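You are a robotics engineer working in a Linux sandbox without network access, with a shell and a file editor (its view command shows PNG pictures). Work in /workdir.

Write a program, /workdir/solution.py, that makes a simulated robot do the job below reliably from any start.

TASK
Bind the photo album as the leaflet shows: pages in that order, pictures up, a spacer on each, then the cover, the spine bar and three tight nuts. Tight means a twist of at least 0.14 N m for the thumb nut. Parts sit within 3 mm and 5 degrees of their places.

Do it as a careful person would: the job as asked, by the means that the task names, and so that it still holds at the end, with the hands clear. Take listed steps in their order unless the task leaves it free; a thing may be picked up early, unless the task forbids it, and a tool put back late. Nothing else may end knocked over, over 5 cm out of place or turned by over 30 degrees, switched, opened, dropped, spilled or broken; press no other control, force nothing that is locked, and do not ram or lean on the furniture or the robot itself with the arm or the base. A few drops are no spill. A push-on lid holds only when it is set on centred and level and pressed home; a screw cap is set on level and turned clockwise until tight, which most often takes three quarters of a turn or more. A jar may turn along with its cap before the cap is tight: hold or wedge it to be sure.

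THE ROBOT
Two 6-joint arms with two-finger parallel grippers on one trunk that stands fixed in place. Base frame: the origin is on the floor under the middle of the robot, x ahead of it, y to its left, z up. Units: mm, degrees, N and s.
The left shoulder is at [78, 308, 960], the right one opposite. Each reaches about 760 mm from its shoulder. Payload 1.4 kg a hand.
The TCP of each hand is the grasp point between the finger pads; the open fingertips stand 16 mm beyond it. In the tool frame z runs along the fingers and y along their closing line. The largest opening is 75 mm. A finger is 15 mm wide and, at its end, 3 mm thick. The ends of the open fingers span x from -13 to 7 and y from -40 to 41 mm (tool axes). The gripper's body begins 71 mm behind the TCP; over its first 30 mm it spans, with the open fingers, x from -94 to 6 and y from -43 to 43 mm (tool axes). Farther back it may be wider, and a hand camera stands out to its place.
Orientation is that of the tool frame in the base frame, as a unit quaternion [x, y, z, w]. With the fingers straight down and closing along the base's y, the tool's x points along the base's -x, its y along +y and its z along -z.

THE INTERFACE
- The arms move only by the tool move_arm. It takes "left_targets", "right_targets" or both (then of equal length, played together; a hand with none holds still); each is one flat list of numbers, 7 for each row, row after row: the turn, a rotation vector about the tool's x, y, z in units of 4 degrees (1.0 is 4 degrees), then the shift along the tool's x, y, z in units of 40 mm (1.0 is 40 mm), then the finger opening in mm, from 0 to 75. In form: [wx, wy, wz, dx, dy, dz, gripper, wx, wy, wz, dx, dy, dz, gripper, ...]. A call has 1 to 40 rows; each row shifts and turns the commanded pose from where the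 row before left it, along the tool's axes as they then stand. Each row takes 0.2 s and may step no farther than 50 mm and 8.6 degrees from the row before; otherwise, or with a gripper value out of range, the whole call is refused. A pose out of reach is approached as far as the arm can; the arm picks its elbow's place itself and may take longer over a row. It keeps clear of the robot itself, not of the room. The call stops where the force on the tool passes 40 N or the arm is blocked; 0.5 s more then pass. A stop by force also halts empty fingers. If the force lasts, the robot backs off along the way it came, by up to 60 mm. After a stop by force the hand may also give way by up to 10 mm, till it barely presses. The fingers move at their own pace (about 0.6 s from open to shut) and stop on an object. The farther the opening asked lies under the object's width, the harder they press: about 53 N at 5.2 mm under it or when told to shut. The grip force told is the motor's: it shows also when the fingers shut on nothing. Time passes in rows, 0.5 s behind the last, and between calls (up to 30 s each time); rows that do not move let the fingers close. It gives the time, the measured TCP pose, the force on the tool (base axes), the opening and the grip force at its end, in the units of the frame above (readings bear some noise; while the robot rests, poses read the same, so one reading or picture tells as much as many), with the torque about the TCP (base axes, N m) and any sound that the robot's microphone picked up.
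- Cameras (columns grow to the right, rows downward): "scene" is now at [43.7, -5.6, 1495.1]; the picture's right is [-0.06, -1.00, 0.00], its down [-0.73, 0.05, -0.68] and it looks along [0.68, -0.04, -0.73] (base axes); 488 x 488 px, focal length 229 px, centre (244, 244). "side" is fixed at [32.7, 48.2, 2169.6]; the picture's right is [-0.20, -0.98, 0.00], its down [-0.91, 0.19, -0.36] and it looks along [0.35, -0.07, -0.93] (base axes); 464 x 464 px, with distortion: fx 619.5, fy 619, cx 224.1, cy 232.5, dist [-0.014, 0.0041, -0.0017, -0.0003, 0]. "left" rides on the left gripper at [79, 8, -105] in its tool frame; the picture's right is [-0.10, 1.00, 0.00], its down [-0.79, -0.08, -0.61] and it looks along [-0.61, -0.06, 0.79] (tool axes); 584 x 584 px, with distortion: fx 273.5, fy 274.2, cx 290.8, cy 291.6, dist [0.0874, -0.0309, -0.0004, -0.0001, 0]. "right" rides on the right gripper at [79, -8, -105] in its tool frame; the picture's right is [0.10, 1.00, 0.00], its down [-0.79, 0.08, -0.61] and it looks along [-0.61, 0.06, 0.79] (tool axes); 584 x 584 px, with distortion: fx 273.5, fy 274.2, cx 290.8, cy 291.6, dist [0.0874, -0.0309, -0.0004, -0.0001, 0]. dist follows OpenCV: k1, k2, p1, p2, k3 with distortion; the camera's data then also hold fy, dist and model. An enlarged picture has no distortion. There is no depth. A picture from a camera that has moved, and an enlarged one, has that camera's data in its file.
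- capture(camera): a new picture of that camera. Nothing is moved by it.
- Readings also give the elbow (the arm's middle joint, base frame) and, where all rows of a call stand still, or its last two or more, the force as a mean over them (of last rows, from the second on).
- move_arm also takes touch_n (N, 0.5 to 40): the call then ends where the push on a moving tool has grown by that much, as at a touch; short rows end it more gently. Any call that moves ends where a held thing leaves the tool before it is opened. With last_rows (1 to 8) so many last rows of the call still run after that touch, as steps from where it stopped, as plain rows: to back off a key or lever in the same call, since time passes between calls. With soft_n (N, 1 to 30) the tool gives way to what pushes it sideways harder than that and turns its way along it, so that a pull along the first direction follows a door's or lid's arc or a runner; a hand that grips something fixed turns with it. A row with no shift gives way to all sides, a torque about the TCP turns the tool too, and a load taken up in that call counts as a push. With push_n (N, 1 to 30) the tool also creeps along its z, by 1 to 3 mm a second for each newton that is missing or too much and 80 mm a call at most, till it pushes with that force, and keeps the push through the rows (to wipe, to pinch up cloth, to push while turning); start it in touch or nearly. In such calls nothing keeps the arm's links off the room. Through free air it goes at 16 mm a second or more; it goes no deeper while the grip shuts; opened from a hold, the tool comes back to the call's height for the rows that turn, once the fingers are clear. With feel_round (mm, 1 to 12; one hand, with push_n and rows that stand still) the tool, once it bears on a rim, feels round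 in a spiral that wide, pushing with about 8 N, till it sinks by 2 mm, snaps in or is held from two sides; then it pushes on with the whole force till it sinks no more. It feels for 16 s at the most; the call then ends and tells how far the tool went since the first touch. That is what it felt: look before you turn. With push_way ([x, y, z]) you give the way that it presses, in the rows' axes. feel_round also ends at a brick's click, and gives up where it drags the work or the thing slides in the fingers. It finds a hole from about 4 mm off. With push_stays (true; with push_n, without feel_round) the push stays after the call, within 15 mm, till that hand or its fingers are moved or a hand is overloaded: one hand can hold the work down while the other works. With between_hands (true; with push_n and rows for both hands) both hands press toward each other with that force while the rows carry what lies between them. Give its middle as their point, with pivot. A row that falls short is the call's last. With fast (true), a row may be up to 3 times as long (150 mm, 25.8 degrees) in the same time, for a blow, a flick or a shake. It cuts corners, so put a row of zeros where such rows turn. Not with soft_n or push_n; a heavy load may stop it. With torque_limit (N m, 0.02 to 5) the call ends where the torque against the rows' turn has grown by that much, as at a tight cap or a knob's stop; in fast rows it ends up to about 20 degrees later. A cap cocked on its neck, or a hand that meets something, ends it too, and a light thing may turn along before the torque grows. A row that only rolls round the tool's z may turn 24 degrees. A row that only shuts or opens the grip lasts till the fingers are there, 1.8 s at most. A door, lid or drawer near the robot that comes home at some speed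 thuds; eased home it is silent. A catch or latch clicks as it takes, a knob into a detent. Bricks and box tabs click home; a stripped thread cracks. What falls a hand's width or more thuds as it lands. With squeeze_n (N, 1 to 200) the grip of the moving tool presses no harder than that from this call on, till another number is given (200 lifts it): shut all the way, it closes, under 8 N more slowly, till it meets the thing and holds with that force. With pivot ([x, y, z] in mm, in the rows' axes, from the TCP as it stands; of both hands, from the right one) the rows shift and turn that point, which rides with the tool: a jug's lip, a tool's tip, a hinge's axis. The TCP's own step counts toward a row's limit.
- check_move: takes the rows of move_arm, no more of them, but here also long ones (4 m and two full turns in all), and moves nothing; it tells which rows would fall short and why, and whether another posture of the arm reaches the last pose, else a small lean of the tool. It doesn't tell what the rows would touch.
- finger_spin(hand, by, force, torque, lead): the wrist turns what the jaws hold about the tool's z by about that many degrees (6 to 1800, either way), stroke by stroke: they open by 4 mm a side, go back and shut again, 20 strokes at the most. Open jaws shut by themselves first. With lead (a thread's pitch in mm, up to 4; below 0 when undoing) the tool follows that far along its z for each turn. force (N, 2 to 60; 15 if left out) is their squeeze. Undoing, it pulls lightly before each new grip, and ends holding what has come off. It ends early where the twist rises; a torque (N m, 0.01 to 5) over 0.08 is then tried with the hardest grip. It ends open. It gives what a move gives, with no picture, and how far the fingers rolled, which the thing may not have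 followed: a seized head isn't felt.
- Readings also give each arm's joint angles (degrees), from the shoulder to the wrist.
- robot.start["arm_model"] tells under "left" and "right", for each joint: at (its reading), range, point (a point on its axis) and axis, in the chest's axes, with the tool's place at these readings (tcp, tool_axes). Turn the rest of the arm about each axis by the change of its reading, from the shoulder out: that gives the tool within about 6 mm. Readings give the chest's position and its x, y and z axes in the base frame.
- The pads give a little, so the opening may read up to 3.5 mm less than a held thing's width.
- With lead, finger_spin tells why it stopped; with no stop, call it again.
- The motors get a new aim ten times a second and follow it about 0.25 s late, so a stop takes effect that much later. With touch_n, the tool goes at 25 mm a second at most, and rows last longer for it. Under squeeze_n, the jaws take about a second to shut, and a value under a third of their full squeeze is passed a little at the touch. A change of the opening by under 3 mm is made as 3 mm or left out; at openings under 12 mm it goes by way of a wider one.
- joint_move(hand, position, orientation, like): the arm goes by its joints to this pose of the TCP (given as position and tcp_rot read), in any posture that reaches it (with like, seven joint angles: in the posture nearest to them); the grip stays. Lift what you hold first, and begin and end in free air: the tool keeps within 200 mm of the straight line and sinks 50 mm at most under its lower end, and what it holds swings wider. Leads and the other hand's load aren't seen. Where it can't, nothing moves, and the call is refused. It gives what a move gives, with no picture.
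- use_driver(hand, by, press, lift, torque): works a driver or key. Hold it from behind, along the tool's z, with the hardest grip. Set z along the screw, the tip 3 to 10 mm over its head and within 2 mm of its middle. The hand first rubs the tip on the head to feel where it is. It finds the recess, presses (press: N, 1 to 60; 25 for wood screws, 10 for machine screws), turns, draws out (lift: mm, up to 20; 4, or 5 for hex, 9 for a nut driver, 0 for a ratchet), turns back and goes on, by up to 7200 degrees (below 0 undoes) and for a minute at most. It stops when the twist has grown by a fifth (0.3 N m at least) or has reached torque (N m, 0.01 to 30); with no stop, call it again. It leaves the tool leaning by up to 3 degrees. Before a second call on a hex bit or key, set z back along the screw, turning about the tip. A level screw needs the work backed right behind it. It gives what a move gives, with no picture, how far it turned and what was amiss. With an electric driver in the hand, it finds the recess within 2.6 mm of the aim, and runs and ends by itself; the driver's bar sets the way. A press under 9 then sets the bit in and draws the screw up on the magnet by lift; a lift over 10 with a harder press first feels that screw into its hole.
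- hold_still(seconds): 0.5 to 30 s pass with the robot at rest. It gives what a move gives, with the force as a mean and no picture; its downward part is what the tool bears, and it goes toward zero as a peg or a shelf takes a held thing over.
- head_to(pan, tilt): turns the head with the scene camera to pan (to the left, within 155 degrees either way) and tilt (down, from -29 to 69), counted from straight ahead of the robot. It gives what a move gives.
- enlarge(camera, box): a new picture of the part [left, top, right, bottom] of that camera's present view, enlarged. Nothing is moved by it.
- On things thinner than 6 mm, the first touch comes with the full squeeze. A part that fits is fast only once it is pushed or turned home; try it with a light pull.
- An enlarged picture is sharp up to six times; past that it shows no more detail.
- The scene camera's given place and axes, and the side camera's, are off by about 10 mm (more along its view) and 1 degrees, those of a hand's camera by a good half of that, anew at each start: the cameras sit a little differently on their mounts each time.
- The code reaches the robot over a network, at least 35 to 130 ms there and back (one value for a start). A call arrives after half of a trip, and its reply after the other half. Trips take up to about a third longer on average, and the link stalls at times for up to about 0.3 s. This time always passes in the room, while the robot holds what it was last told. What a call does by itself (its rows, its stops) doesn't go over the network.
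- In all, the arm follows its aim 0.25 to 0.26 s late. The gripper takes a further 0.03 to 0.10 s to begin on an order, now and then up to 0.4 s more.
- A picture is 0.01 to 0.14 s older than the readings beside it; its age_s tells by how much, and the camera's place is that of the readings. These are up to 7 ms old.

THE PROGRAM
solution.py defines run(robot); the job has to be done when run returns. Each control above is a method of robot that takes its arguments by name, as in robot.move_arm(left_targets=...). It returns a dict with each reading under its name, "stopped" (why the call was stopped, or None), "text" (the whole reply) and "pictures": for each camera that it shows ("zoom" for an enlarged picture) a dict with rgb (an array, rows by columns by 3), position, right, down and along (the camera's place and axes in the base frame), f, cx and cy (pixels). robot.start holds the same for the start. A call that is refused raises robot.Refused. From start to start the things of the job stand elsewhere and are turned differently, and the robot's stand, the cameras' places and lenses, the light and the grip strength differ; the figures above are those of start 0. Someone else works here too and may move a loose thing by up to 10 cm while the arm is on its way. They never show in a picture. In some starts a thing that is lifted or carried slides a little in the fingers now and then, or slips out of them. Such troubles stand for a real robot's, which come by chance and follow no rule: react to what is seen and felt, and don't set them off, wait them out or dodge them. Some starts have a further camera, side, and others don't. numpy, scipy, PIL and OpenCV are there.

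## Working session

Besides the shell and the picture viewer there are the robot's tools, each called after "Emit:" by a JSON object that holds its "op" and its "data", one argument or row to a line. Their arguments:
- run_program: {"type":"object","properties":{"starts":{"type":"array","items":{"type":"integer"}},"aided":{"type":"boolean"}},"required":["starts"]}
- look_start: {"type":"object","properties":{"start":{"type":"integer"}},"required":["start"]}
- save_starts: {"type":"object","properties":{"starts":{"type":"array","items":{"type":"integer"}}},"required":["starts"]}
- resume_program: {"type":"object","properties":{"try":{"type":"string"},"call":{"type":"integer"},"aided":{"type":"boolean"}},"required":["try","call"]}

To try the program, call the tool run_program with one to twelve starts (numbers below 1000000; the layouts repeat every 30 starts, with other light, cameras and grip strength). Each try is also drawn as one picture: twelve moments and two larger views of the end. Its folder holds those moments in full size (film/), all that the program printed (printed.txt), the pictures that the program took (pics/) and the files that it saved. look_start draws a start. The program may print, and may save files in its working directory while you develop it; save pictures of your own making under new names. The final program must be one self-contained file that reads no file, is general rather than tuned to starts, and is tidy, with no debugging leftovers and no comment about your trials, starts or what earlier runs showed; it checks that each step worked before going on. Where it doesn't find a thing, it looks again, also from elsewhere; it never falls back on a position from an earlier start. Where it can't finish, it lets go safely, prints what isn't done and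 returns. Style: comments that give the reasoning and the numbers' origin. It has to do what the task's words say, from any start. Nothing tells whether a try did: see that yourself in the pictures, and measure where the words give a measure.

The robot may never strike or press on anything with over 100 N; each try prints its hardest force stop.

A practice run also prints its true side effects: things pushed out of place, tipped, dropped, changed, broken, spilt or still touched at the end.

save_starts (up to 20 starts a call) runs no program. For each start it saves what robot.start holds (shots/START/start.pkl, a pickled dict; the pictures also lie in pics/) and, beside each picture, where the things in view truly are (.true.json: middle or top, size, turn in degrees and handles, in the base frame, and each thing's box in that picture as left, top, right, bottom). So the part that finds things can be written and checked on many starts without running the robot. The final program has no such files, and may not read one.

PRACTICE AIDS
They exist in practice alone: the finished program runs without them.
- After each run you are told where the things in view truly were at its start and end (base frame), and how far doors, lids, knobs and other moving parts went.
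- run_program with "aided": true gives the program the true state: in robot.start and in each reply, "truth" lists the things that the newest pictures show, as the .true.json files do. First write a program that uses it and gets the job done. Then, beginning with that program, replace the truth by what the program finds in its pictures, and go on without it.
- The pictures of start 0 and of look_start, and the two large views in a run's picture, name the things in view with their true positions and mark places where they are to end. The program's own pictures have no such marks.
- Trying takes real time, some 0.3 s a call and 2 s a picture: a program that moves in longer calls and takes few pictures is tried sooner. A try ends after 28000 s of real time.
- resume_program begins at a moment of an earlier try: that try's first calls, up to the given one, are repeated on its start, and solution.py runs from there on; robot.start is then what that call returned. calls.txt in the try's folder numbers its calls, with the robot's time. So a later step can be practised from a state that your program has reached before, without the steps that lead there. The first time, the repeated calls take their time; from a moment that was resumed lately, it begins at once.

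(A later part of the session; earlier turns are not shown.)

```bash
cd /workdir; cat src/f_bench.py src/i_nuts.py
```

```text
# ---------------------------------------------------------------- the bench

SEEN = 0.3      # a fit to a thing that is there finds more than this share of its edges, and chance less


class Camera:
    def __init__(self, robot, name):
        self.robot, self.name = robot, name
        self.lens = View(robot.start['pictures'][name], np.eye(4))

    def view(self, T, points=None, margin=15.0):
        """A new picture from the pose T; with points, enlarged to show them and `margin` mm around."""
        if points is None:
            return View(self.robot.capture(camera=self.name)['pictures'][self.name], T)
        size, points = self.lens.size, apply(inv(T), np.atleast_2d(points))
        pad = (margin * self.lens.f[0] / np.linalg.norm(points, axis=1))[:, None]
        u = self.lens.px(points)
        low, high = np.clip((u - pad).min(0), 0, size), np.clip((u + pad).max(0), 0, size)
        half = max((high - low).max() / 2, size / 14)
        middle = np.clip((low + high) / 2, half, size - half)
        box = [float(v) for v in (*(middle - half), *(middle + half))]
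        return View(self.robot.enlarge(camera=self.name, box=box)['pictures']['zoom'], T)


class Bench:
    """The robot and all that it knows of the things before it."""

    def __init__(self, robot):
        self.robot = robot
        self.left, self.right = self.arms = Arm(robot, 'left'), Arm(robot, 'right')
        self.cameras = {name: Camera(robot, name) for name in ('scene', 'left', 'right')}
        self.head = np.eye(4)      # the scene camera's pose; the head keeps still between surveys
        self.fixtures = {}         # what stays where it is, by name
        self.parts = []            # what is to be moved
        self.stack = []            # the parts that are on the posts, from the bottom up
        self.mounted = {}          # the nuts that are on the posts, by the post's number
        self.marks = {}            # each post's bare end or tight nut, by which a hand's camera tells where it is

    def other(self, arm):
        return self.right if arm is self.left else self.left

    @property
    def height(self):
        """The top of the stack at the posts."""
        return sum(part.thickness for part in self.stack)

    @property
    def loose_nuts(self):
        return [part for part in self.parts if part.shape is NUT and part not in self.mounted.values()]

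    def things(self, but=()):
        return [part.thing for part in (*self.fixtures.values(), *self.parts) if part not in but]

    # ---- looking

    def look(self, arm=None, points=None, margin=15.0):
        """A view of an arm's camera, or of the scene camera, that knows what may be in its way."""
        if arm:
            arm.refresh()
            view = self.cameras[arm.side].view(arm.hand @ arm.mount, points, margin)
        else:
            view = self.cameras['scene'].view(self.head, points, margin)
        view.screens = self.things()
        view.balls = np.vstack([one.balls(seen_by_own=one is arm) for one in self.arms])
        return view

    def fix(self, arm, view, marks=(), trust=1.0, slack=0.0):
        """Learns from the jig, or from marks, in a view of the arm's camera where the hand truly is; tells whether it could."""
        hand, spread, marks = arm.hand, arm.doubt() + slack, marks or [self.fixtures['jig']]
        view.screens = self.things(but=marks)
        fit = align([view], [mark.thing for mark in marks], hand[:3, 3], spread, rounds=1 + (spread[3, 3] > 2) + (spread[0, 0] > 1))
        log('  fix', arm.side, round(fit.quality, 2), offset(hand, inv(fit.move) @ hand), np.diag(fit.spread) ** .5)  # dev
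        dump('fix', view, [(m.shape, fit.move @ m.T) for m in marks])  # dev
        if fit.quality > 0.4:
            arm.learn(inv(fit.move) @ hand, fit.spread / trust ** 2)
            carry([view], arm.hand @ inv(hand))
        view.screens = self.things()
        return fit.quality > 0.4

    def locate(self, views, parts, spread, centre=None, rounds=1, wider=None):
        """Corrects the poses of parts, as one rigid body, if the views show them; gives the fit's quality.

        A loose part may have slid or been shifted: unless it fits well, it is sought with a wider doubt too."""
        for view in views:
            view.screens = self.things(but=parts)
        things = [part.thing for part in parts]
        centre = np.mean([part.middle for part in parts], 0) if centre is None else centre
        fit = align(views, things, centre, spread, rounds)
        if wider is not None and fit.quality < 0.65:
            farther = align(views, things, centre, wider, rounds + 2)
            if farther.quality > fit.quality + 0.1: log('  FARTHER', fit.quality, farther.quality)  # dev
            fit = farther if farther.quality > fit.quality + 0.1 else fit
        log('  locate', parts[0].name, np.array(fit.qualities), offset(shift(*centre), fit.move @ shift(*centre)), np.diag(fit.spread) ** .5)  # dev
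        for view in views: dump('loc', view, [(p.shape, fit.move @ p.T) for p in parts])  # dev
        if fit.quality > SEEN:
            for part in parts:
                part.T = fit.move @ part.T
            for arm in self.arms:
                if arm.held in parts:
                    arm.take(arm.held)
        return fit.quality

    # ---- moving

    def surroundings(self, arm, but=()):
        """Gives a function that tells how far the arm, at given joint angles, keeps from everything."""
        boxes = [(inv(T), spans) for shape, T in self.things([arm.held, *but]) for spans in shape.boxes]
        frames, spans = map(np.array, zip(*boxes))
        other = self.other(arm).balls()
        load = apply(arm.held.in_hand, arm.held.shape.skin()) if arm.held not in (None, *but) else np.zeros((0, 3))

        def clearance(q, opening=None):
            balls = np.vstack([arm.balls(q, opening), np.c_[apply(arm.links(q)[0], load), np.ones(len(load))]])
            P = balls[:, :3] @ frames[:, :3, :3].transpose(0, 2, 1) + frames[:, None, :3, 3]
            outside = np.maximum(spans[:, None, :, 0] - P, P - spans[:, None, :, 1])
            to_boxes = np.linalg.norm(np.maximum(outside, 0), axis=2) + np.minimum(outside.max(2), 0)
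            to_arm = cdist(other[:, :3], balls[:, :3]) - other[:, 3:] - 10
            return (np.minimum(to_boxes.min(0), to_arm.min(0)) - balls[:, 3]).min()

        return clearance

    def route(self, arm, goal):
        """A short path of joint angles to a goal; but for its ends it keeps 25 mm from everything, or else 9."""
        clearance = self.surroundings(arm)
        ends = [(q, clearance(q)) for q in (arm.goal, goal)]

        def distance(a, b):      # roughly how far any point of the hand travels, in mm
            return np.linalg.norm((a - b) * (9, 9, 7, 4, 4, 2.5))

        def spare(q, wanted):
            return clearance(q) - min(wanted, *(c - 1 + 0.004 * wanted * distance(q, end) for end, c in ends))

        @functools.cache
        def free(a, b, wanted):
            a, b, s = np.array(a), np.array(b), 0.0
            while s < 1:
                room = spare(a + s * (b - a), wanted)
                if room < 0:
                    return False
                s += max(room, 8) / max(distance(a, b), 1)
            return True

        random = np.random.default_rng(0)
        low, high = arm.chain.low + 4, arm.chain.high - 4
        # Among close things an end is best left or reached from above.
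        rise, descent = (arm.trace([shift(-15, 0, 80) @ arm.links(q)[0]], q) or [] for q, _ in ends)
        paths = []
        for head, tail in itertools.product(([arm.goal], [arm.goal, *rise]), ([goal], [*descent, goal])):
            paths.append(head + tail)
            for _ in range(400):
                shares = np.sort(random.uniform(size=random.integers(1, 3)))
                vias = [head[-1] + s * (tail[0] - head[-1]) + random.normal(size=6) * random.uniform(3, 30) for s in shares]
                paths.append([*head, *np.clip(vias, low, high), *tail])
        paths.sort(key=lambda path: sum(map(distance, path, path[1:])))
        for wanted, path in itertools.product((25, 9), paths):
            # The last leg fails most often, so it is tried first.
            if all(free(tuple(b), tuple(a), wanted) for a, b in reversed(list(itertools.pairwise(path)))):
                return path[1:]
        raise Trouble(f'the {arm.side} arm finds no free way')

    def travel(self, arm, goal):
        """Brings the hand round all things to a pose, or the arm to given joint angles."""
        goal = arm.posture(goal) if np.ndim(goal) == 2 else np.asarray(goal, float)
        if arm.margin(goal) < 0:
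            raise Trouble(f'the {arm.side} arm cannot reach far enough')
        arm.follow(self.route(arm, goal))

    def park(self, arm):
        """Takes an arm out of the scene camera's view of the table."""
        if abs(arm.goal - arm.parked).max() > 1:
            self.travel(arm, arm.parked)


# ---------------------------------------------------------------- the nuts
# No hand can stand upright over the posts, so it leans and goes round the nut, stroke by stroke.

def nut_grip(lean, roll=0, pad=(-1, 0, 12)):
    """The hand's pose on a nut, with the point `pad` between the fingers in the middle of its head."""
    return shift(z=10) @ leaning(lean) @ turn(z=roll) @ inv(shift(*pad))


# At this lean the fingers' far edge is upright and clears the other nuts; their tips stay 4 mm over the bar.
SCREWING = nut_grip(40, pad=(-0.5, 0, 13))
# With the camera on top, the fingertips reach under the album's fore-edge; a roll spares the wrist.
CARRYING = [SCREWING, nut_grip(20), nut_grip(0), nut_grip(0, 180), nut_grip(20, 180), nut_grip(30, 180),
            *(nut_grip(lean, roll, (3, 0, 14)) for lean in (30, 37) for roll in (180, 165, 195, 150, 210)),
            *(shift(z=1) @ nut_grip(lean, roll, (3, 0, 14)) for lean in (25, 30, 35) for roll in (30, -30))]
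ASTRIDE = 30.0      # the opening that leaves 5 mm on either side of a nut
PITCH = 1.0         # a nut meets the thread 4 mm under the post's tip and is home six turns later
TWIST = 0.2         # N m; 0.14 are asked for, and the rest allows for the joints' friction


class Reach(NamedTuple):
    """A way for a hand to a nut that stands on a level face."""
    merit: float
    arm: Arm = None
    grip: np.ndarray = None
    angle: float = 0.0               # the hand's heading
    approach: np.ndarray = None      # from the nut to where the hand begins its straight way
    posture: np.ndarray = None       # the joint angles there


def best_reach(bench, arms, nut, place, grips):
    """The plainest way to a nut at a place that keeps within the arm's limits and off other things."""
    best = Reach(-99.0)
    rooms = {arm: bench.surroundings(arm, but=[nut]) for arm in arms}
    for grip, arm in itertools.product(grips, arms):
        hands = {angle: shift(*place) @ turn(z=angle) @ grip for angle in range(-165, 181, 15)}
        postures = {angle: arm.posture(hand) for angle, hand in hands.items()}
        for angle, q in sorted(postures.items(), key=lambda item: -arm.ease(item[1])):
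            for approach in (45 * UP, rot((0, 0, angle)) @ (-45, 0, 10)):
                if min(arm.ease(q), AMPLE) <= best.merit:
                    break
                path = arm.trace([shift(*approach * s) @ hands[angle] for s in (0, 0.2, 0.45, 0.7, 1)], q)
                merit = path and min(AMPLE, *(min(arm.ease(q), 2 * rooms[arm](q, ASTRIDE) + 5) for q in path))
                if path and merit > best.merit:
                    best = Reach(merit, arm, grip, angle, approach, path[-1])
        if best.merit >= AMPLE:
            break
    return best


def by_the_jig(nut):
    x, y, _ = nut.T[:3, 3]
    return -175 < x < 60 and abs(y) < 135


def see_nut(bench, arm, nut, spread, loose=False):
    """Measures a nut at the fingers in an enlarged picture; if the jig hides it, the last measurement stands."""
    if hidden(nut.middle[None], (arm.hand @ arm.mount)[:3, 3], bench.things(but=[nut]), np.zeros((0, 4)))[0] and nut.T[2, 3] < 0:
        return
    view = bench.look(arm, nut.middle, margin=25 if loose else 18)
    if bench.locate([view], [nut], spread, rounds=2, wider=16 * spread if loose else None) < 0.4:
        raise Trouble('a nut is not where it should be')


def go_before(bench, nut, reach, opening):
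    """Brings a hand to where its straight way to a nut begins, and measures the nut from there."""
    arm = reach.arm
    arm.grip = opening
    bench.travel(arm, reach.posture)
    if by_the_jig(nut):
        bench.fix(arm, bench.look(arm, JIG.skin()))
    # The nut's heading means nothing, so it is counted as the hand's.
    nut.T = shift(*nut.T[:3, 3]) @ turn(z=reach.angle)
    see_nut(bench, arm, nut, doubt((0.3, 0.3, 0.01), (4, 4, 2)), loose=True)


def raking(side, x, y):
    """The hand on its side and wide open, with the corner of its lower fingertip just over the table.

    That finger's straight edge faces one of the jig's legs, toward which y counts; it lies just flat
    enough to pass under the pages' tabs, as a flatter one would bring the wrist too low."""
    return shift(x, side * y, TABLE + 4) @ leaning(58) @ turn(z=90 * side) @ shift(-6.7, 40.8 * side, -13.2)


def roll_out(bench, nut):
    """Brings a nut out from deep under the album, where no finger gets behind it or round it.

    A finger pushes it aside to one of the jig's legs and rolls it along that, stroke by stroke."""
    deepest, leg = -93.0, 72.8 - nut.width      # the finger's x at the jig's block, and its y at a nut by the leg
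    best = Reach(-99.0)
    for arm, side in itertools.product(bench.arms, (1, -1)):
        room, beside = bench.surroundings(arm, but=[nut]), side * nut.T[1, 3] - 13
        way = [raking(side, x, y) for x, y in ((-160, beside), (-125, beside), (deepest - 3, beside), (deepest - 3, leg), (-165, leg))]
        q = arm.posture(way[0])
        path = arm.margin(q) > 0 and arm.trace(way, q)
        merit = path and min(AMPLE, *(min(arm.ease(q), 2 * room(q, 75) + 5) for q in path))
        if path: log('rake', nut.T[:3, 3], arm.side, round(merit, 1), side, [round(arm.ease(q)) for q in path], [round(room(q, 75)) for q in path])  # dev
        if path and merit > best.merit:
            best, toward = Reach(merit, arm, posture=q), side
    if best.merit < -3:
        raise Trouble('a nut is out of reach')
    arm, rake = best.arm, functools.partial(raking, toward)
    go_before(bench, nut, best, 75.0)
    x, y = nut.T[:2, 3] * (1, toward)
    while x > -143:
        past = min(deepest - x, 16)
        arm.line(rake(x + past - 12, y - 13), step=8)
        arm.home_in(rake(x + past, y - 13), within=1.5, tries=3)
        # Aimed 5 mm too far, the finger presses with 1 or 2 N; the nut rolls half as far as it is drawn back.
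        arm.line(rake(x + past, leg + 5), rake(x - past, leg + 5), rake(x - past, leg - 4), step=4)
        x, y = x - 0.8 * past, leg + nut.width / 2
    arm.line(rake(-165, leg - 4), step=8)
    nut.T = shift(-146, toward * 69, TABLE)      # it has rolled round the leg's end
    see_nut(bench, arm, nut, doubt(0.01, (3, 3, 1)), loose=True)
    bench.park(arm)


def pick_nut(bench, nut, reach):
    arm = reach.arm
    go_before(bench, nut, reach, ASTRIDE)
    grasp(arm, nut, reach.grip, reach.approach, 20)
    arm.take(nut)
    arm.line(shift(z=4) @ arm.hand, shift(*reach.approach) @ arm.hand, step=8)
    bench.locate([bench.look(arm, nut.middle, margin=18)], [nut], doubt((1, 1, 0.01), 3), rounds=2)
    log('nut lifted', arm.opening, inv(nut.in_hand)[:3, 3])  # dev


def relay(bench, nut, takers):
    """Puts a nut down where each of these arms can take it with the grip for screwing."""
    reach = best_reach(bench, bench.arms, nut, nut.T[:3, 3], CARRYING)
    if reach.merit < 0 and -140 < nut.T[0, 3] < -80 and abs(nut.T[1, 3]) < 70:
        roll_out(bench, nut)
        reach = best_reach(bench, bench.arms, nut, nut.T[:3, 3], CARRYING)
    if reach.merit < -3:
        raise Trouble('a nut is out of reach')
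    others = np.array([other.middle for other in bench.loose_nuts if other is not nut]).reshape(-1, 3)
    places = [np.array([x, y, TABLE]) for x in range(-290, -189, 25) for y in range(-125, 176, 25)]
    middle = apply(reach.arm.base, (330, 0, 0))[:2]      # both arms reach best straight before the robot
    best, goal = Reach(-99.0), None
    for place in sorted(places, key=lambda place: np.linalg.norm(place[:2] - middle)):
        if best.merit < AMPLE and (np.linalg.norm(others - place, axis=1) > 55).all():
            down = best_reach(bench, [reach.arm], nut, place, [reach.grip])
            merit = min(down.merit + 4 * (reach.grip is not SCREWING), AMPLE)
            for arm in takers:
                merit = merit if merit <= best.merit else min(merit, best_reach(bench, [arm], nut, place, [SCREWING]).merit)
            if merit > best.merit:
                best, goal = down._replace(merit=merit), place
    log('relay', nut.T[:3, 3], reach.arm.side, round(reach.merit, 1), reach.angle, [reach.grip is g for g in CARRYING].index(True), reach.approach, '->', goal, round(best.merit, 1), best.angle)  # dev
    if best.merit < -3:
        raise Trouble('there is no place to put a nut down')
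    pick_nut(bench, nut, reach)
    arm, down = reach.arm, shift(*goal) @ turn(z=best.angle) @ inv(nut.in_hand)
    bench.travel(arm, shift(*best.approach) @ down)
    # The aim lies 2 mm deep, which on this soft arm is no more than a touch.
    arm.line(shift(z=5) @ down, shift(z=-2) @ down, step=6)
    arm.open(ASTRIDE)
    nut.T = shift(*goal)
    arm.line(shift(*best.approach) @ arm.hand, step=8)
    bench.park(arm)
    if bench.locate([bench.look(points=nut.middle, margin=30)], [nut], doubt(0.01, (3, 3, 0.1)), rounds=2) < 0.35:
        raise Trouble('a nut is not where it was put')


def clear_nuts(bench):
    """Finds the nuts, and moves those that stand by the jig out of the way of the hand and the pages."""
    seek_nuts(bench)
    for nut in filter(by_the_jig, bench.loose_nuts):
        relay(bench, nut, bench.arms)


def fetch_nut(bench, arm):
    """Picks up the loose nut that an arm reaches best; one that it reaches badly is first brought nearer."""
    reach, nut = max(((best_reach(bench, [arm], nut, nut.T[:3, 3], [SCREWING]), nut) for nut in bench.loose_nuts),
                     key=lambda item: item[0].merit)
    log('fetch nut', arm.side, nut.T[:3, 3], round(reach.merit, 1), reach.angle)  # dev
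    if reach.merit < 5:
        relay(bench, nut, [arm])
        reach = best_reach(bench, [arm], nut, nut.T[:3, 3], [SCREWING])
    pick_nut(bench, nut, reach)


def best_sweep(bench, post, nut):
    """The arm that can turn a nut on this post farthest, with its first and last heading."""
    sweeps = []
    for arm in bench.arms:
        room = bench.surroundings(arm, but=[nut])

        def fits(angle):
            low, high = (arm.posture(shift(*post + z * UP) @ turn(z=angle) @ SCREWING) for z in (bench.height, TIP + 10))
            return min(arm.ease(low), arm.ease(high)) > 5 and room(low, ASTRIDE) > 0

        for good, angles in itertools.groupby(range(130, -131, -5), fits):
            sweeps += [(arm, list(angles))] if good else []
    log('sweeps', [(a.side, s[0], s[-1]) for a, s in sweeps])  # dev
    arm, angles = max(sweeps, key=lambda sweep: len(sweep[1]), default=(None, []))
    if len(angles) < 6:
        raise Trouble('no arm reaches over a post')
    spare = max(angles[0] - angles[-1] - 140, 0) / 2
    return arm, angles[0] - spare, angles[-1] + spare


def fix_on_posts(bench, arm):
    """Tells the hand's place by the posts' ends; from half way through a sweep its camera sees all three."""
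    view = bench.look(arm, np.vstack([POSTS + 35 * UP, POSTS + 60 * UP]), margin=15)
    marks, slack = list(bench.marks.values()), doubt(0.15, 1.5)
    # Bare ends have so few edges that they also fit 2 mm off; the spine bar gives a first hold on them.
    if all(mark.shape is POST_END for mark in marks) and bench.fix(arm, view, marks + bench.stack[-1:], 0.5, doubt(0.25, 1.7)):
        slack = 0.0
    if not bench.fix(arm, view, marks, slack=slack):
        raise Trouble(f'the {arm.side} camera does not make out the posts')


def put_on(bench, arm, post, angle):
    """Sets the held nut on a post, where it sinks by 4 mm before the threads meet."""
    nut = arm.held

    def over(height, ahead=0.0, twist=0.0):
        return shift(*post + (TIP + height) * UP) @ turn(z=angle) @ shift(x=ahead) @ turn(z=twist) @ inv(nut.in_hand)

    def measure_nut(loose=False):
        fix_on_posts(bench, arm)
        see_nut(bench, arm, nut, doubt((1, 1, 0.01), 1.5), loose)
        log('  nut at', rot((0, 0, -angle)) @ (nut.T[:3, 3] - post), rotvec(rot((0, 0, -angle)) @ nut.T[:3, :3]))  # dev

    bench.travel(arm, over(22))
    measure_nut(loose=True)
    # The fingers centre the nut crosswise; what is in doubt is its place along the camera's view.
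    for ahead in (0, 0, 1, -1, 2, -2):
        for height in (12, 7):
            arm.rebase()
            arm.line(over(height, ahead), step=20)
        measure_nut()
        for height in (2.5, -5):
            arm.rebase()
            arm.line(over(height, ahead), step=20)
        log('peck', ahead, rot((0, 0, -angle)) @ (nut.T[:3, 3] - post), arm.force)  # dev
        # A twist back and forth under a light push lets the nut slide down the chamfer.
        arm.line(over(-7, ahead, 7), over(-8, ahead), step=20)
        measure_nut()
        if nut.T[2, 3] < TIP - 2.5 and np.linalg.norm(nut.T[:2, 3] - post[:2]) < 2.5:
            return
        arm.line(shift(z=14) @ arm.hand, step=7)
    raise Trouble('a nut does not go on its post')


def come_to(bench, arm, nut, angle):
    """Brings the open fingers down round a nut that is on its post."""
    arm.grip, nut.T = ASTRIDE, shift(*nut.T[:3, 3]) @ turn(z=angle)
    bench.travel(arm, shift(z=30) @ nut.T @ SCREWING)
    fix_on_posts(bench, arm)
    see_nut(bench, arm, nut, doubt(0.01, (1, 1, 2)))
    arm.line(nut.T @ SCREWING, step=8)
    truth(bench, arm, nut)  # dev


def go_round(arm, base, angle, **options):
    """Carries the hand to a heading, round the upright axis of a nut whose base is at this point."""
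    grip = inv(arm.held.in_hand) if arm.held else SCREWING
    start = heading(arm.hand @ inv(grip))
    angles = np.linspace(start, angle, int(abs(angle - start) / 7.8) + 2)[1:]
    return arm.line(*(shift(*base) @ turn(z=a) @ grip for a in angles), step=40, spin=7.9, **options)


def take_hold(bench, arm, nut, first, last, bias, look):
    """Swings the open fingers back to the first heading and grips the nut on its post anew.

    A stretched arm answers small corrections by chance, but ends the same swing at the same spot
    each time. So what it misses by is added to `bias`, and after a wide miss it swings again."""
    for attempt in range(6):
        if attempt:
            go_round(arm, nut.T[:3, 3] + bias, last)
        go_round(arm, nut.T[:3, 3] + bias, first)
        nut.T = shift(*nut.T[:3, 3]) @ turn(z=first)
        if look or attempt > 1:
            see_nut(bench, arm, nut, doubt(0.01, (1, 1, 1.5)))
        miss = offset(arm.hand, nut.T @ SCREWING)[3:]
        log('  miss', miss, 'bias', bias)  # dev
        bias += np.clip(0.8 * miss, -4, 4)
        if abs(miss).max() < 1.8 + 0.3 * attempt:
            # The pads slip at about 0.007 N m for each newton: gently while the nut should run free, then firmly.
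            arm.shut(20 if nut.turns < 5.2 else 45 if nut.turns < 7 else 200)
            log('  shut', offset(arm.hand, nut.T @ SCREWING)[3:], arm.opening)  # dev
            if arm.grips(nut) and offset(nut.T @ SCREWING, arm.hand)[5] < 3:
                return arm.take(nut)
            log('  MISGRIP', arm.opening)  # dev
            arm.open(ASTRIDE)
    raise Trouble('a nut cannot be gripped on its post')


def screw_down(bench, arm, nut, first, last):
    """Turns a nut clockwise, stroke by stroke, until it has twice withstood the twist and is seen to be home."""
    stops, bias = 0, np.zeros(3)
    for stroke in range(int(10 * 360 / (first - last))):
        if not arm.held:
            take_hold(bench, arm, nut, first, last, bias, look=stroke % 4 == 1)
        base, begin = nut.T[:3, 3].copy(), heading(nut.T)
        # The hand bears down a little, so that the thread takes and the album isn't lifted.
        stops = stops + 1 if go_round(arm, base - 2 * UP, last, torque_limit=TWIST) else 0
        turns = (begin - heading(nut.T)) / 360
        nut.turns += turns
        log('stroke', stroke, 'stops', stops, 'turned', round(turns * 360), round(nut.turns, 2), base, arm.force, arm.torque, arm.opening, arm.reply[arm.side + '_grip_force'])  # dev
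        arm.open(ASTRIDE)
        nut.T = shift(*base - turns * PITCH * UP)
        if stops: truth(bench, arm, nut)  # dev
        if stops >= 2:
            go_round(arm, nut.T[:3, 3] + bias, (first + last) / 2)
            fix_on_posts(bench, arm)
            see_nut(bench, arm, nut, doubt(0.01, 1.5))
            log('  nut at', nut.T[:3, 3])  # dev
            if nut.T[2, 3] < bench.height + 0.5:
                return
    raise Trouble('a nut does not get tight')


def look_at_post(bench, k):
    """After a mishap: notes whether a nut is on the post with the number k; the loose ones have to be sought anew."""
    nut = bench.mounted.pop(k, None) or Part('nut', NUT, None)
    bench.parts = [part for part in bench.parts if part not in bench.loose_nuts]
    bench.marks[k] = Part('post', POST_END, shift(*POSTS[k] + bench.height * UP))
    nut.T = shift(*POSTS[k] + (bench.height + max(5 - nut.turns * PITCH, -1)) * UP)
    if bench.locate([bench.look(points=nut.middle, margin=30)], [nut], doubt(0.01, (0.7, 0.7, 2)), rounds=2) > SEEN:
        bench.parts.append(nut)
        bench.mounted[k] = nut
        del bench.marks[k]


def fasten(bench, k, again):
    """Screws a nut tight on the post with the number k; one that is there already is tightened."""
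    if again:
        look_at_post(bench, k)
    post, nut = POSTS[k], bench.mounted.get(k)
    arm, first, last = best_sweep(bench, post, nut)
    middle = (first + last) / 2
    log('fasten', k, arm.side, first, last)  # dev
    if nut:
        come_to(bench, arm, nut, middle)
    else:
        if not bench.loose_nuts:
            seek_nuts(bench)
        fetch_nut(bench, arm)
        put_on(bench, arm, post, middle)
        nut = bench.mounted[k] = arm.held
    bench.marks.pop(k, None)
    screw_down(bench, arm, nut, first, last)
    # A tight nut has pressed the stack together by about 1 mm.
    bench.marks[k], nut.T = nut, shift(*post + (bench.height - 1) * UP)
    arm.line(shift(z=30) @ arm.hand, step=8)
    bench.park(arm)
```

```bash
cd /workdir; cat src/a_head.py src/b_geom.py src/e_arm.py
```

```text
"""Binds the photo album."""
import contextlib
import functools
import itertools
from typing import NamedTuple

import cv2
import numpy as np
from scipy import ndimage
from scipy.optimize import linear_sum_assignment
from scipy.spatial.distance import cdist
from scipy.spatial.transform import Rotation


# ---------------------------------------------------------------- geometry
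# Poses are 4 x 4 matrices; lengths are in mm and angles in degrees throughout.

def unit(v):
    v = np.asarray(v, float)
    return v / np.linalg.norm(v, axis=-1, keepdims=True)


def rot(v):
    return Rotation.from_rotvec(np.radians(np.asarray(v, float))).as_matrix()


def rotvec(R):
    return np.degrees(Rotation.from_matrix(R).as_rotvec())


def pose(R=None, p=(0, 0, 0)):
    T = np.eye(4)
    if R is not None:
        T[:3, :3] = R
    T[:3, 3] = p
    return T


def shift(x=0, y=0, z=0):
    return pose(p=(x, y, z))


def turn(x=0, y=0, z=0):
    return pose(rot((x, y, z)))


def inv(T):
    return pose(T[:3, :3].T, -T[:3, :3].T @ T[:3, 3])


def apply(T, X):
    return np.asarray(X, float) @ T[:3, :3].T + T[:3, 3]


def axes(z, y):
    """The pose at the origin whose z axis is z and whose y axis is nearest to y."""
    z = unit(z)
    y = unit(y - z * (z @ np.asarray(y, float)))
    return pose(np.c_[np.cross(y, z), y, z])


def motion(x, centre):
    """The rigid motion that turns by x[:3] about a centre and then shifts by x[3:]."""
    R = rot(x[:3])
    return pose(R, centre - R @ centre + x[3:])


def offset(A, B):
    """Turn and shift, in the outer frame's axes, that lead from pose A to pose B."""
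    return np.r_[rotvec(B[:3, :3] @ A[:3, :3].T), B[:3, 3] - A[:3, 3]]


def gap(A, B):
    x = offset(A, B)
    return np.linalg.norm(x[3:]), np.linalg.norm(x[:3])


def blend(A, B, s):
    return motion(s * offset(A, B), A[:3, 3]) @ A


def heading(T):
    return np.degrees(np.arctan2(T[1, 0], T[0, 0]))


# ---------------------------------------------------------------- the arms

class Trouble(Exception):
    """A step that could not be done."""


JOINTS = [0, 1, 3, 4, 5, 6]      # the third of the seven readings belongs to no joint


PLATE_EDGE = 155, 850            # x and z of the upper front edge of the plate that bears the arms
AMPLE = 8.0                      # an ease (see Arm.ease) that leaves nothing to be wished for


def aside(swing):
    """Joint angles that hold a hand high, and swung outward by an angle."""
    return np.array([-swing, 5.0, 105, 78, 90, -swing])


def leaning(angle):
    """The hand pointing down, and by an angle ahead along x, with its fingers closing along y."""
    return turn(y=-angle) @ axes(-UP, Y_AXIS)


class Chain:
    """The nominal kinematics of one arm, in the base frame."""

    def __init__(self, model, chest):
        self.at = np.array(model['at'])[JOINTS]
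        self.low, self.high = np.array(model['range'], float)[JOINTS].T
        self.low[2] = 20      # the elbow is straight at 14 degrees and must not come near it
        self.points = apply(chest, np.array(model['point'])[JOINTS])
        self.axes = unit(np.array(model['axis'])[JOINTS]) @ chest[:3, :3].T
        self.tool = chest @ pose(Rotation.from_matrix(np.transpose(model['tool_axes'])).as_matrix(), model['tcp'])

    def links(self, q):
        """The tool's pose, and a point and the axis of each joint."""
        R, p, points, directions = np.eye(3), np.zeros(3), [], []
        for step, point, axis in zip(rot(self.axes * (q - self.at)[:, None]), self.points, self.axes):
            points.append(R @ point + p)
            directions.append(R @ axis)
            R = R @ step
            p = points[-1] - R @ point
        return pose(R, p) @ self.tool, np.array(points), np.array(directions)

    def solve(self, T, q):
        """Joint angles near q that give the pose T, whatever their limits; None if there are none."""
        scale = np.array([3.0, 3, 3, 1, 1, 1])
        for _ in range(40):
            tool, points, directions = self.links(q)
            error = offset(tool, T) * scale
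            if abs(error).max() < 0.02:
                return q
            J = twists(directions, points, tool[:3, 3]) * scale[:, None]
            step = np.linalg.solve(J.T @ J + 0.01 * np.eye(6), J.T @ error)
            q = q + step * min(1, 20 / abs(step).max())
        return None


def twists(directions, points, at):
    """How a pose at a place turns and shifts for one degree about each of these axes (columns)."""
    return np.vstack([directions.T, np.radians(np.cross(directions, at - points)).T])


def finger_shape(opening):
    """The outline of the fingers as their own camera sees it, in the tool frame."""
    shape = Shape()
    for s in (-1, 1):
        for a, b, normal in (((5.0, 3.7, 11.6), (5.8, 7.3, -11.9), X_AXIS),
                             ((8.2, 6.7, -16.3), (9.6, 17.2, -43.5), X_AXIS),
                             ((6.7, 0.5, 13.2), (6.6, 2.5, 13.3), X_AXIS),
                             ((4.2, 0.25, 16.2), (-2.9, 0.2, 16.1), -s * Y_AXIS),
                             ((-9.2, -0.2, 13.2), (-51.7, 2.3, -35.5), -s * Y_AXIS)):
            shape.line(*((np.add(end, (0, opening / 2, 0)) * (1, s, 1)) for end in (a, b)), normal, step=0.7)
    return shape


@functools.lru_cache
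def hand_balls(opening):
    """The hand as balls (x, y, z, radius) in the tool frame."""
    balls = []
    # Each finger is a wedge: at the depth z it reaches from x = far to 7 and is 2 r thick.
    for z, far, r in ((14, -7, 2), (10, -11, 2.2), (5, -16, 2.6), (0, -20, 3), (-6, -26, 3.5), (-13, -33, 4),
                      (-21, -42, 5.5), (-31, -55, 7.5), (-44, -80, 11), (-60, -94, 16)):
        for x in np.linspace(far + r, 7 - r, int((7 - far) / (1.6 * r)) + 1):
            balls += [(x, s * (opening / 2 + r), z, r) for s in (-1, 1)]
    balls += [(x, y, -84, 20) for x in np.linspace(-76, -12, 4) for y in np.linspace(-27, 27, 3)]      # the body
    balls += [(-44, 0, z, 36) for z in (-120, -145, -170)]                                            # its motor
    balls += [(x, 0, -125, 12) for x in range(0, 80, 18)] + [(86, 0, -114, 24)]                       # the camera
    return np.array(balls)


class Arm:
    """One arm, moved in the world's frame by a model of where its hand truly is.

    The readings are the motors'; the hand lies some millimetres and degrees from them. The model
    has 28 numbers, which a Kalman filter learns from what the hand's camera sees: the pose of the
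    arm's base (6), the joints' zeros (6), their sag under the hand's weight (3), the play of the
    first joint (1), the camera's seat (6), and a rest (6) that is forgotten as the hand travels."""

    BASE, ZEROS, SAG, PLAY, SEAT, REST = slice(0, 6), slice(6, 12), slice(12, 15), 15, slice(16, 22), slice(22, 28)
    # Means and spreads as found by fitting the model to several arms; the fourth joint errs most.
    MEAN = np.r_[np.zeros(6), 0, 0.5, 0, 2.0, 0, 0, 0, 0.5, 0.5, 0.12, np.zeros(12)]
    SPREAD = np.r_[1, 1, 1.2, 15, 12, 10, 0.7, 1, 1, 2.2, 1.7, 1, 0.3, 0.4, 0.4, 0.04,
                   0.4, 0.4, 0.4, 1, 1, 1, 0.15, 0.15, 0.15, 0.7, 0.7, 0.7]
    # How far (degrees) each joint stays behind its aim by friction; the first one's play is included.
    SLACK = np.array([0.25, 0.25, 0.3, 0.3, 0.2, 0.15])

    def __init__(self, robot, side):
        start = robot.start
        self.robot, self.side, self.sign = robot, side, 1 if side == 'left' else -1
        self.chain = Chain(start['arm_model'][side], pose(np.transpose(start['chest axes']), start['chest position']))
        self.base = np.eye(4)
        self.state, self.spread = self.MEAN.copy(), np.diag(self.SPREAD ** 2)
        self.sense, self.trim, self.lag = np.zeros(6), np.zeros(6), 0.0
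        self.grip, self.held = 75.0, None
        self.q = np.array(start[side + '_joint angles'])[JOINTS]
        self.read(start)
        self.aim, self.goal, self.parked = self.reading, self.q, aside(np.clip(-self.q[0], 20, 45))
        self.mount = inv(self.reading) @ camera_pose(start['pictures'][side])

    # ---- the model

    def read(self, reply):
        self.reply = reply
        self.reading = pose(Rotation.from_quat(reply[self.side + '_tcp_rot']).as_matrix(), reply[self.side + '_position'])
        self.opening = reply[self.side + '_opening']
        self.force = np.array(reply[self.side + '_contact_force'])
        self.torque = np.array(reply[self.side + '_torque'])
        angles = np.array(reply[self.side + '_joint angles'])[JOINTS]
        # The TCP's position is read more finely than the angles of the three large joints.
        tool, points, directions = self.chain.links(angles)
        J = twists(directions, points, tool[:3, 3]) / np.array([0.1, 0.1, 0.1, 0.2, 0.2, 0.2])[:, None]
        error = offset(tool, self.reading) / np.array([0.1, 0.1, 0.1, 0.2, 0.2, 0.2])
        self.arrive(angles + np.linalg.solve(J.T @ J + np.eye(6) / 0.06 ** 2, J.T @ error))

    def arrive(self, q):
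        """Takes note that the motors have come to the angles q."""
        self.lag = np.clip(self.lag + (q[0] - self.q[0]) / max(self.state[self.PLAY], 0.03), -1, 1)
        keep = np.ones(28)
        keep[self.REST] = np.exp(-abs(q - self.q).max() / 12)
        self.state = self.state * keep
        self.spread = self.spread * np.outer(keep, keep) + np.diag((1 - keep ** 2) * self.SPREAD ** 2)
        self.q = q
        self.carry_load()

    def carry_load(self):
        if self.held:
            self.held.T = self.hand @ self.held.in_hand

    def loads(self, q):
        """The lever (100 mm) of the hand's weight about the second, fourth and fifth joint, as columns."""
        tool, points, directions = self.chain.links(q)
        lever = -np.cross(directions, apply(tool, (-25, 0, -85)) - points)[:, 2] / 100
        return np.diag(lever - (0, 4, 0, 0, 0, 0))[:, [1, 3, 4]]

    def bends(self, q):
        return self.state[self.ZEROS] + self.loads(q) @ self.state[self.SAG]

    def mounted(self):
        """The pose of the nominal arm's base in the world, and that of the hand on its tool."""
        seat = self.state[self.SEAT]
        return self.base @ motion(self.state[self.BASE], self.chain.points[0]), pose(rot(seat[:3]), seat[3:])

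    def links(self, q):
        base, seat = self.mounted()
        tool, points, directions = self.chain.links(q + self.bends(q))
        hand = base @ tool @ seat
        return motion(self.state[self.REST], hand[:3, 3]) @ hand, apply(base, points), directions @ base[:3, :3].T

    @property
    def angles(self):
        """The joint angles now, with the first joint's play taken out."""
        return self.q - np.eye(6)[0] * self.lag * self.state[self.PLAY]

    @property
    def hand(self):
        return self.links(self.angles)[0]

    def solve(self, T, seed=None):
        """The joint angles that bring the hand to the world pose T, or None."""
        seed = self.goal if seed is None else np.asarray(seed, float)
        base, seat = self.mounted()
        q = self.chain.solve(inv(base) @ inv(motion(self.state[self.REST], T[:3, 3])) @ T @ inv(seat), seed)
        return None if q is None else q - self.bends(q - self.bends(q))

    def posture(self, T):
        """The joint angles for a world pose that keep farthest from the joints' limits."""
        seeds = [0, 50, 80, 20, 90, 0], [50, 60, 110, -60, 140, 90], [50, 60, 110, -60, 40, -90]
        return max((self.solve(T, seed) for seed in (self.goal, *seeds)), key=self.margin)

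    def margin(self, q):
        """How far the arm is from the nearest of its limits, in degrees or in steps of 2 mm."""
        if q is None:
            return -99.0
        # The robot keeps its wrist, the hand's motor and the camera this far off its base plate.
        tool, points, _ = self.chain.links(q)
        places = np.vstack([points[3], apply(tool, [(-44, 0, -167), (86, 0, -114), (-94, 0, -75)])])
        room = np.linalg.norm(np.maximum(places[:, ::2] - PLATE_EDGE, 0), axis=1) - (63, 48, 36, 42)
        return min(*(q - self.chain.low), *(self.chain.high - q), *(room / 2))

    def ease(self, q):
        """The margin, in which a stretched elbow counts too: under 50 degrees the hand's height is unsteady."""
        return -99.0 if q is None else min(self.margin(q), (q[2] - self.chain.low[2]) / 4)

    def sensitivity(self):
        """How the hand's pose changes with each number of the model."""
        hand, points, directions = self.links(self.angles)
        at, R, B = hand[:3, 3], hand[:3, :3], self.base[:3, :3]
        J = twists(directions, points, at)
        return np.hstack([twists(B.T, points[:1], at), np.vstack([0 * B, B]), J, J @ self.loads(self.q),
                          -self.lag * J[:, :1], np.kron(np.eye(2), R), np.eye(6)])

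    def doubt(self):
        J = self.sensitivity()
        return J @ self.spread @ J.T + doubt(0.05, 0.2)

    def learn(self, hand, spread):
        """Takes in that the hand was seen at this pose, with this doubt left."""
        before = self.doubt()
        gain = self.spread @ self.sensitivity().T @ np.linalg.inv(before)
        for _ in range(3):
            self.state = self.state + gain @ offset(self.hand, hand)
        after = np.linalg.inv(np.linalg.inv(before) + np.linalg.inv(spread + doubt(0.03, 0.1)))
        self.spread = self.spread - gain @ (before - after) @ gain.T
        self.carry_load()

    def balls(self, q=None, opening=None, seen_by_own=False):
        """The hand and the arm as balls in the world; the hand's camera doesn't hide its own view."""
        hand, points, directions = self.links(self.angles if q is None else q)
        own = hand_balls(round(self.opening if opening is None else opening))
        own = own[own[:, 0] < 10] if seen_by_own else own
        arm = np.vstack([np.linspace(points[1], points[2], 5), np.linspace(points[2], points[3], 7),
                         points[4], points[4] + 0.7 * (points[4] - apply(hand, (-44, 0, -167)))])
        return np.vstack([np.c_[apply(hand, own[:, :3]), own[:, 3]], np.c_[arm, np.full(len(arm), 44.0)]])

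    # ---- moving

    def follow(self, path, grip=None, **options):
        """Moves through a list of joint angles; tells whether a limit on the torque ended the move.

        Each aim lies ahead of its goal by the joint's slack, on the side toward which it moves."""
        self.grip = self.grip if grip is None else float(grip)
        aims, last = [self.aim], self.goal
        for q in path:
            self.sense = np.clip(self.sense + (q - last) / 0.1, -1, 1)
            self.trim = self.trim * np.exp(-abs(q - last).max() / 25)
            lead = self.trim + self.sense * self.SLACK
            n, longest = 0, 1.0
            while longest >= 1:      # rows of at most 30 mm and 8 degrees
                n = int(n * longest) + 1
                poses = [self.chain.links(last + (q - last) * (i + 1) / n + lead)[0] for i in range(n)]
                longest = max(max(np.divide(gap(a, b), (30, 8))) for a, b in zip(aims[-1:] + poses, poses))
            aims += poses
            last = q
        self.goal = last
        for k in range(1, len(aims), 40):
            steps = [inv(a) @ b for a, b in zip(aims[k - 1:k + 39], aims[k:k + 40])]
            rows = [float(v) for D in steps for v in (*rotvec(D[:3, :3]) / 4, *D[:3, 3] / 40, self.grip)]
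            reply = self.robot.move_arm(**{self.side + '_targets': rows}, **options)
            if len(path) > 1 and not reply['stopped']:
                self.arrive(path[-2])
            self.read(reply)
            self.aim = aims[-1]
            if reply['stopped']:
                log('STOPPED', self.side, reply['stopped'], self.force, self.opening)  # dev
                self.aim, self.goal = self.reading, self.angles
                self.sense, self.trim = np.zeros(6), np.zeros(6)
                self.refresh()
                if 'torque' not in reply['stopped']:
                    raise Trouble(f'the {self.side} arm was stopped')
                return True
        self.check_load()
        return False

    def trace(self, poses, seed=None):
        """The joint angles along a list of world poses, or None where the arm cannot follow them."""
        path = [self.goal if seed is None else seed]
        for T in poses:
            path.append(self.solve(T, path[-1]))
            if self.margin(path[-1]) < 0:
                return None
        return path[1:]

    def line(self, *corners, step=15.0, spin=5.0, **options):
        """Moves the hand along straight lines through these poses, at most `step` mm and `spin` degrees a row."""
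        poses = []
        for A, B in itertools.pairwise([self.links(self.goal)[0], *corners]):
            n = int(max(np.divide(gap(A, B), (step, spin)))) + 1
            poses += [blend(A, B, (i + 1) / n) for i in range(n)]
        path = self.trace(poses)
        if path is None:
            raise Trouble(f'the {self.side} arm cannot reach far enough')
        return self.follow(path, **options)

    def rebase(self):
        """Lets the next move count from where the arm has come to, not from where it was sent."""
        self.trim = np.clip(self.trim + self.goal - self.angles, -1.2, 1.2)
        self.goal = self.angles

    def home_in(self, T, points=((0, 0, 0),), within=0.8, tries=5):
        """Corrects the hand by its readings until these points of it are that near their places."""
        for _ in range(tries):
            if np.linalg.norm(apply(self.hand, points) - apply(T, points), axis=1).max() < within:
                break
            self.rebase()
            self.line(T)

    def refresh(self):
        """Reads the arm anew: it creeps a little after each move."""
        self.read(self.robot.hold_still(seconds=0.5))
        self.check_load()

    # ---- holding

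    def grips(self, part):
        """Whether the fingers have stopped at the part's width; the pads give by up to 3.5 mm."""
        return -3.5 < self.opening - part.width < 1.2

    def check_load(self):
        if self.held and self.opening < self.held.width - 3.5:
            part, self.held = self.held, None
            raise Trouble(f'the {part.name} has slipped from the {self.side} hand')

    def take(self, part):
        self.held, part.in_hand = part, inv(self.hand) @ part.T

    def shut(self, squeeze):
        self.follow([self.goal], grip=0, squeeze_n=squeeze)

    def open(self, opening):
        self.held = None
        self.follow([self.goal], grip=min(opening, 75))


def camera_pose(picture):
    R = np.transpose([picture['right'], picture['down'], picture['along']])
    return pose(Rotation.from_matrix(R).as_matrix(), picture['position'])
```

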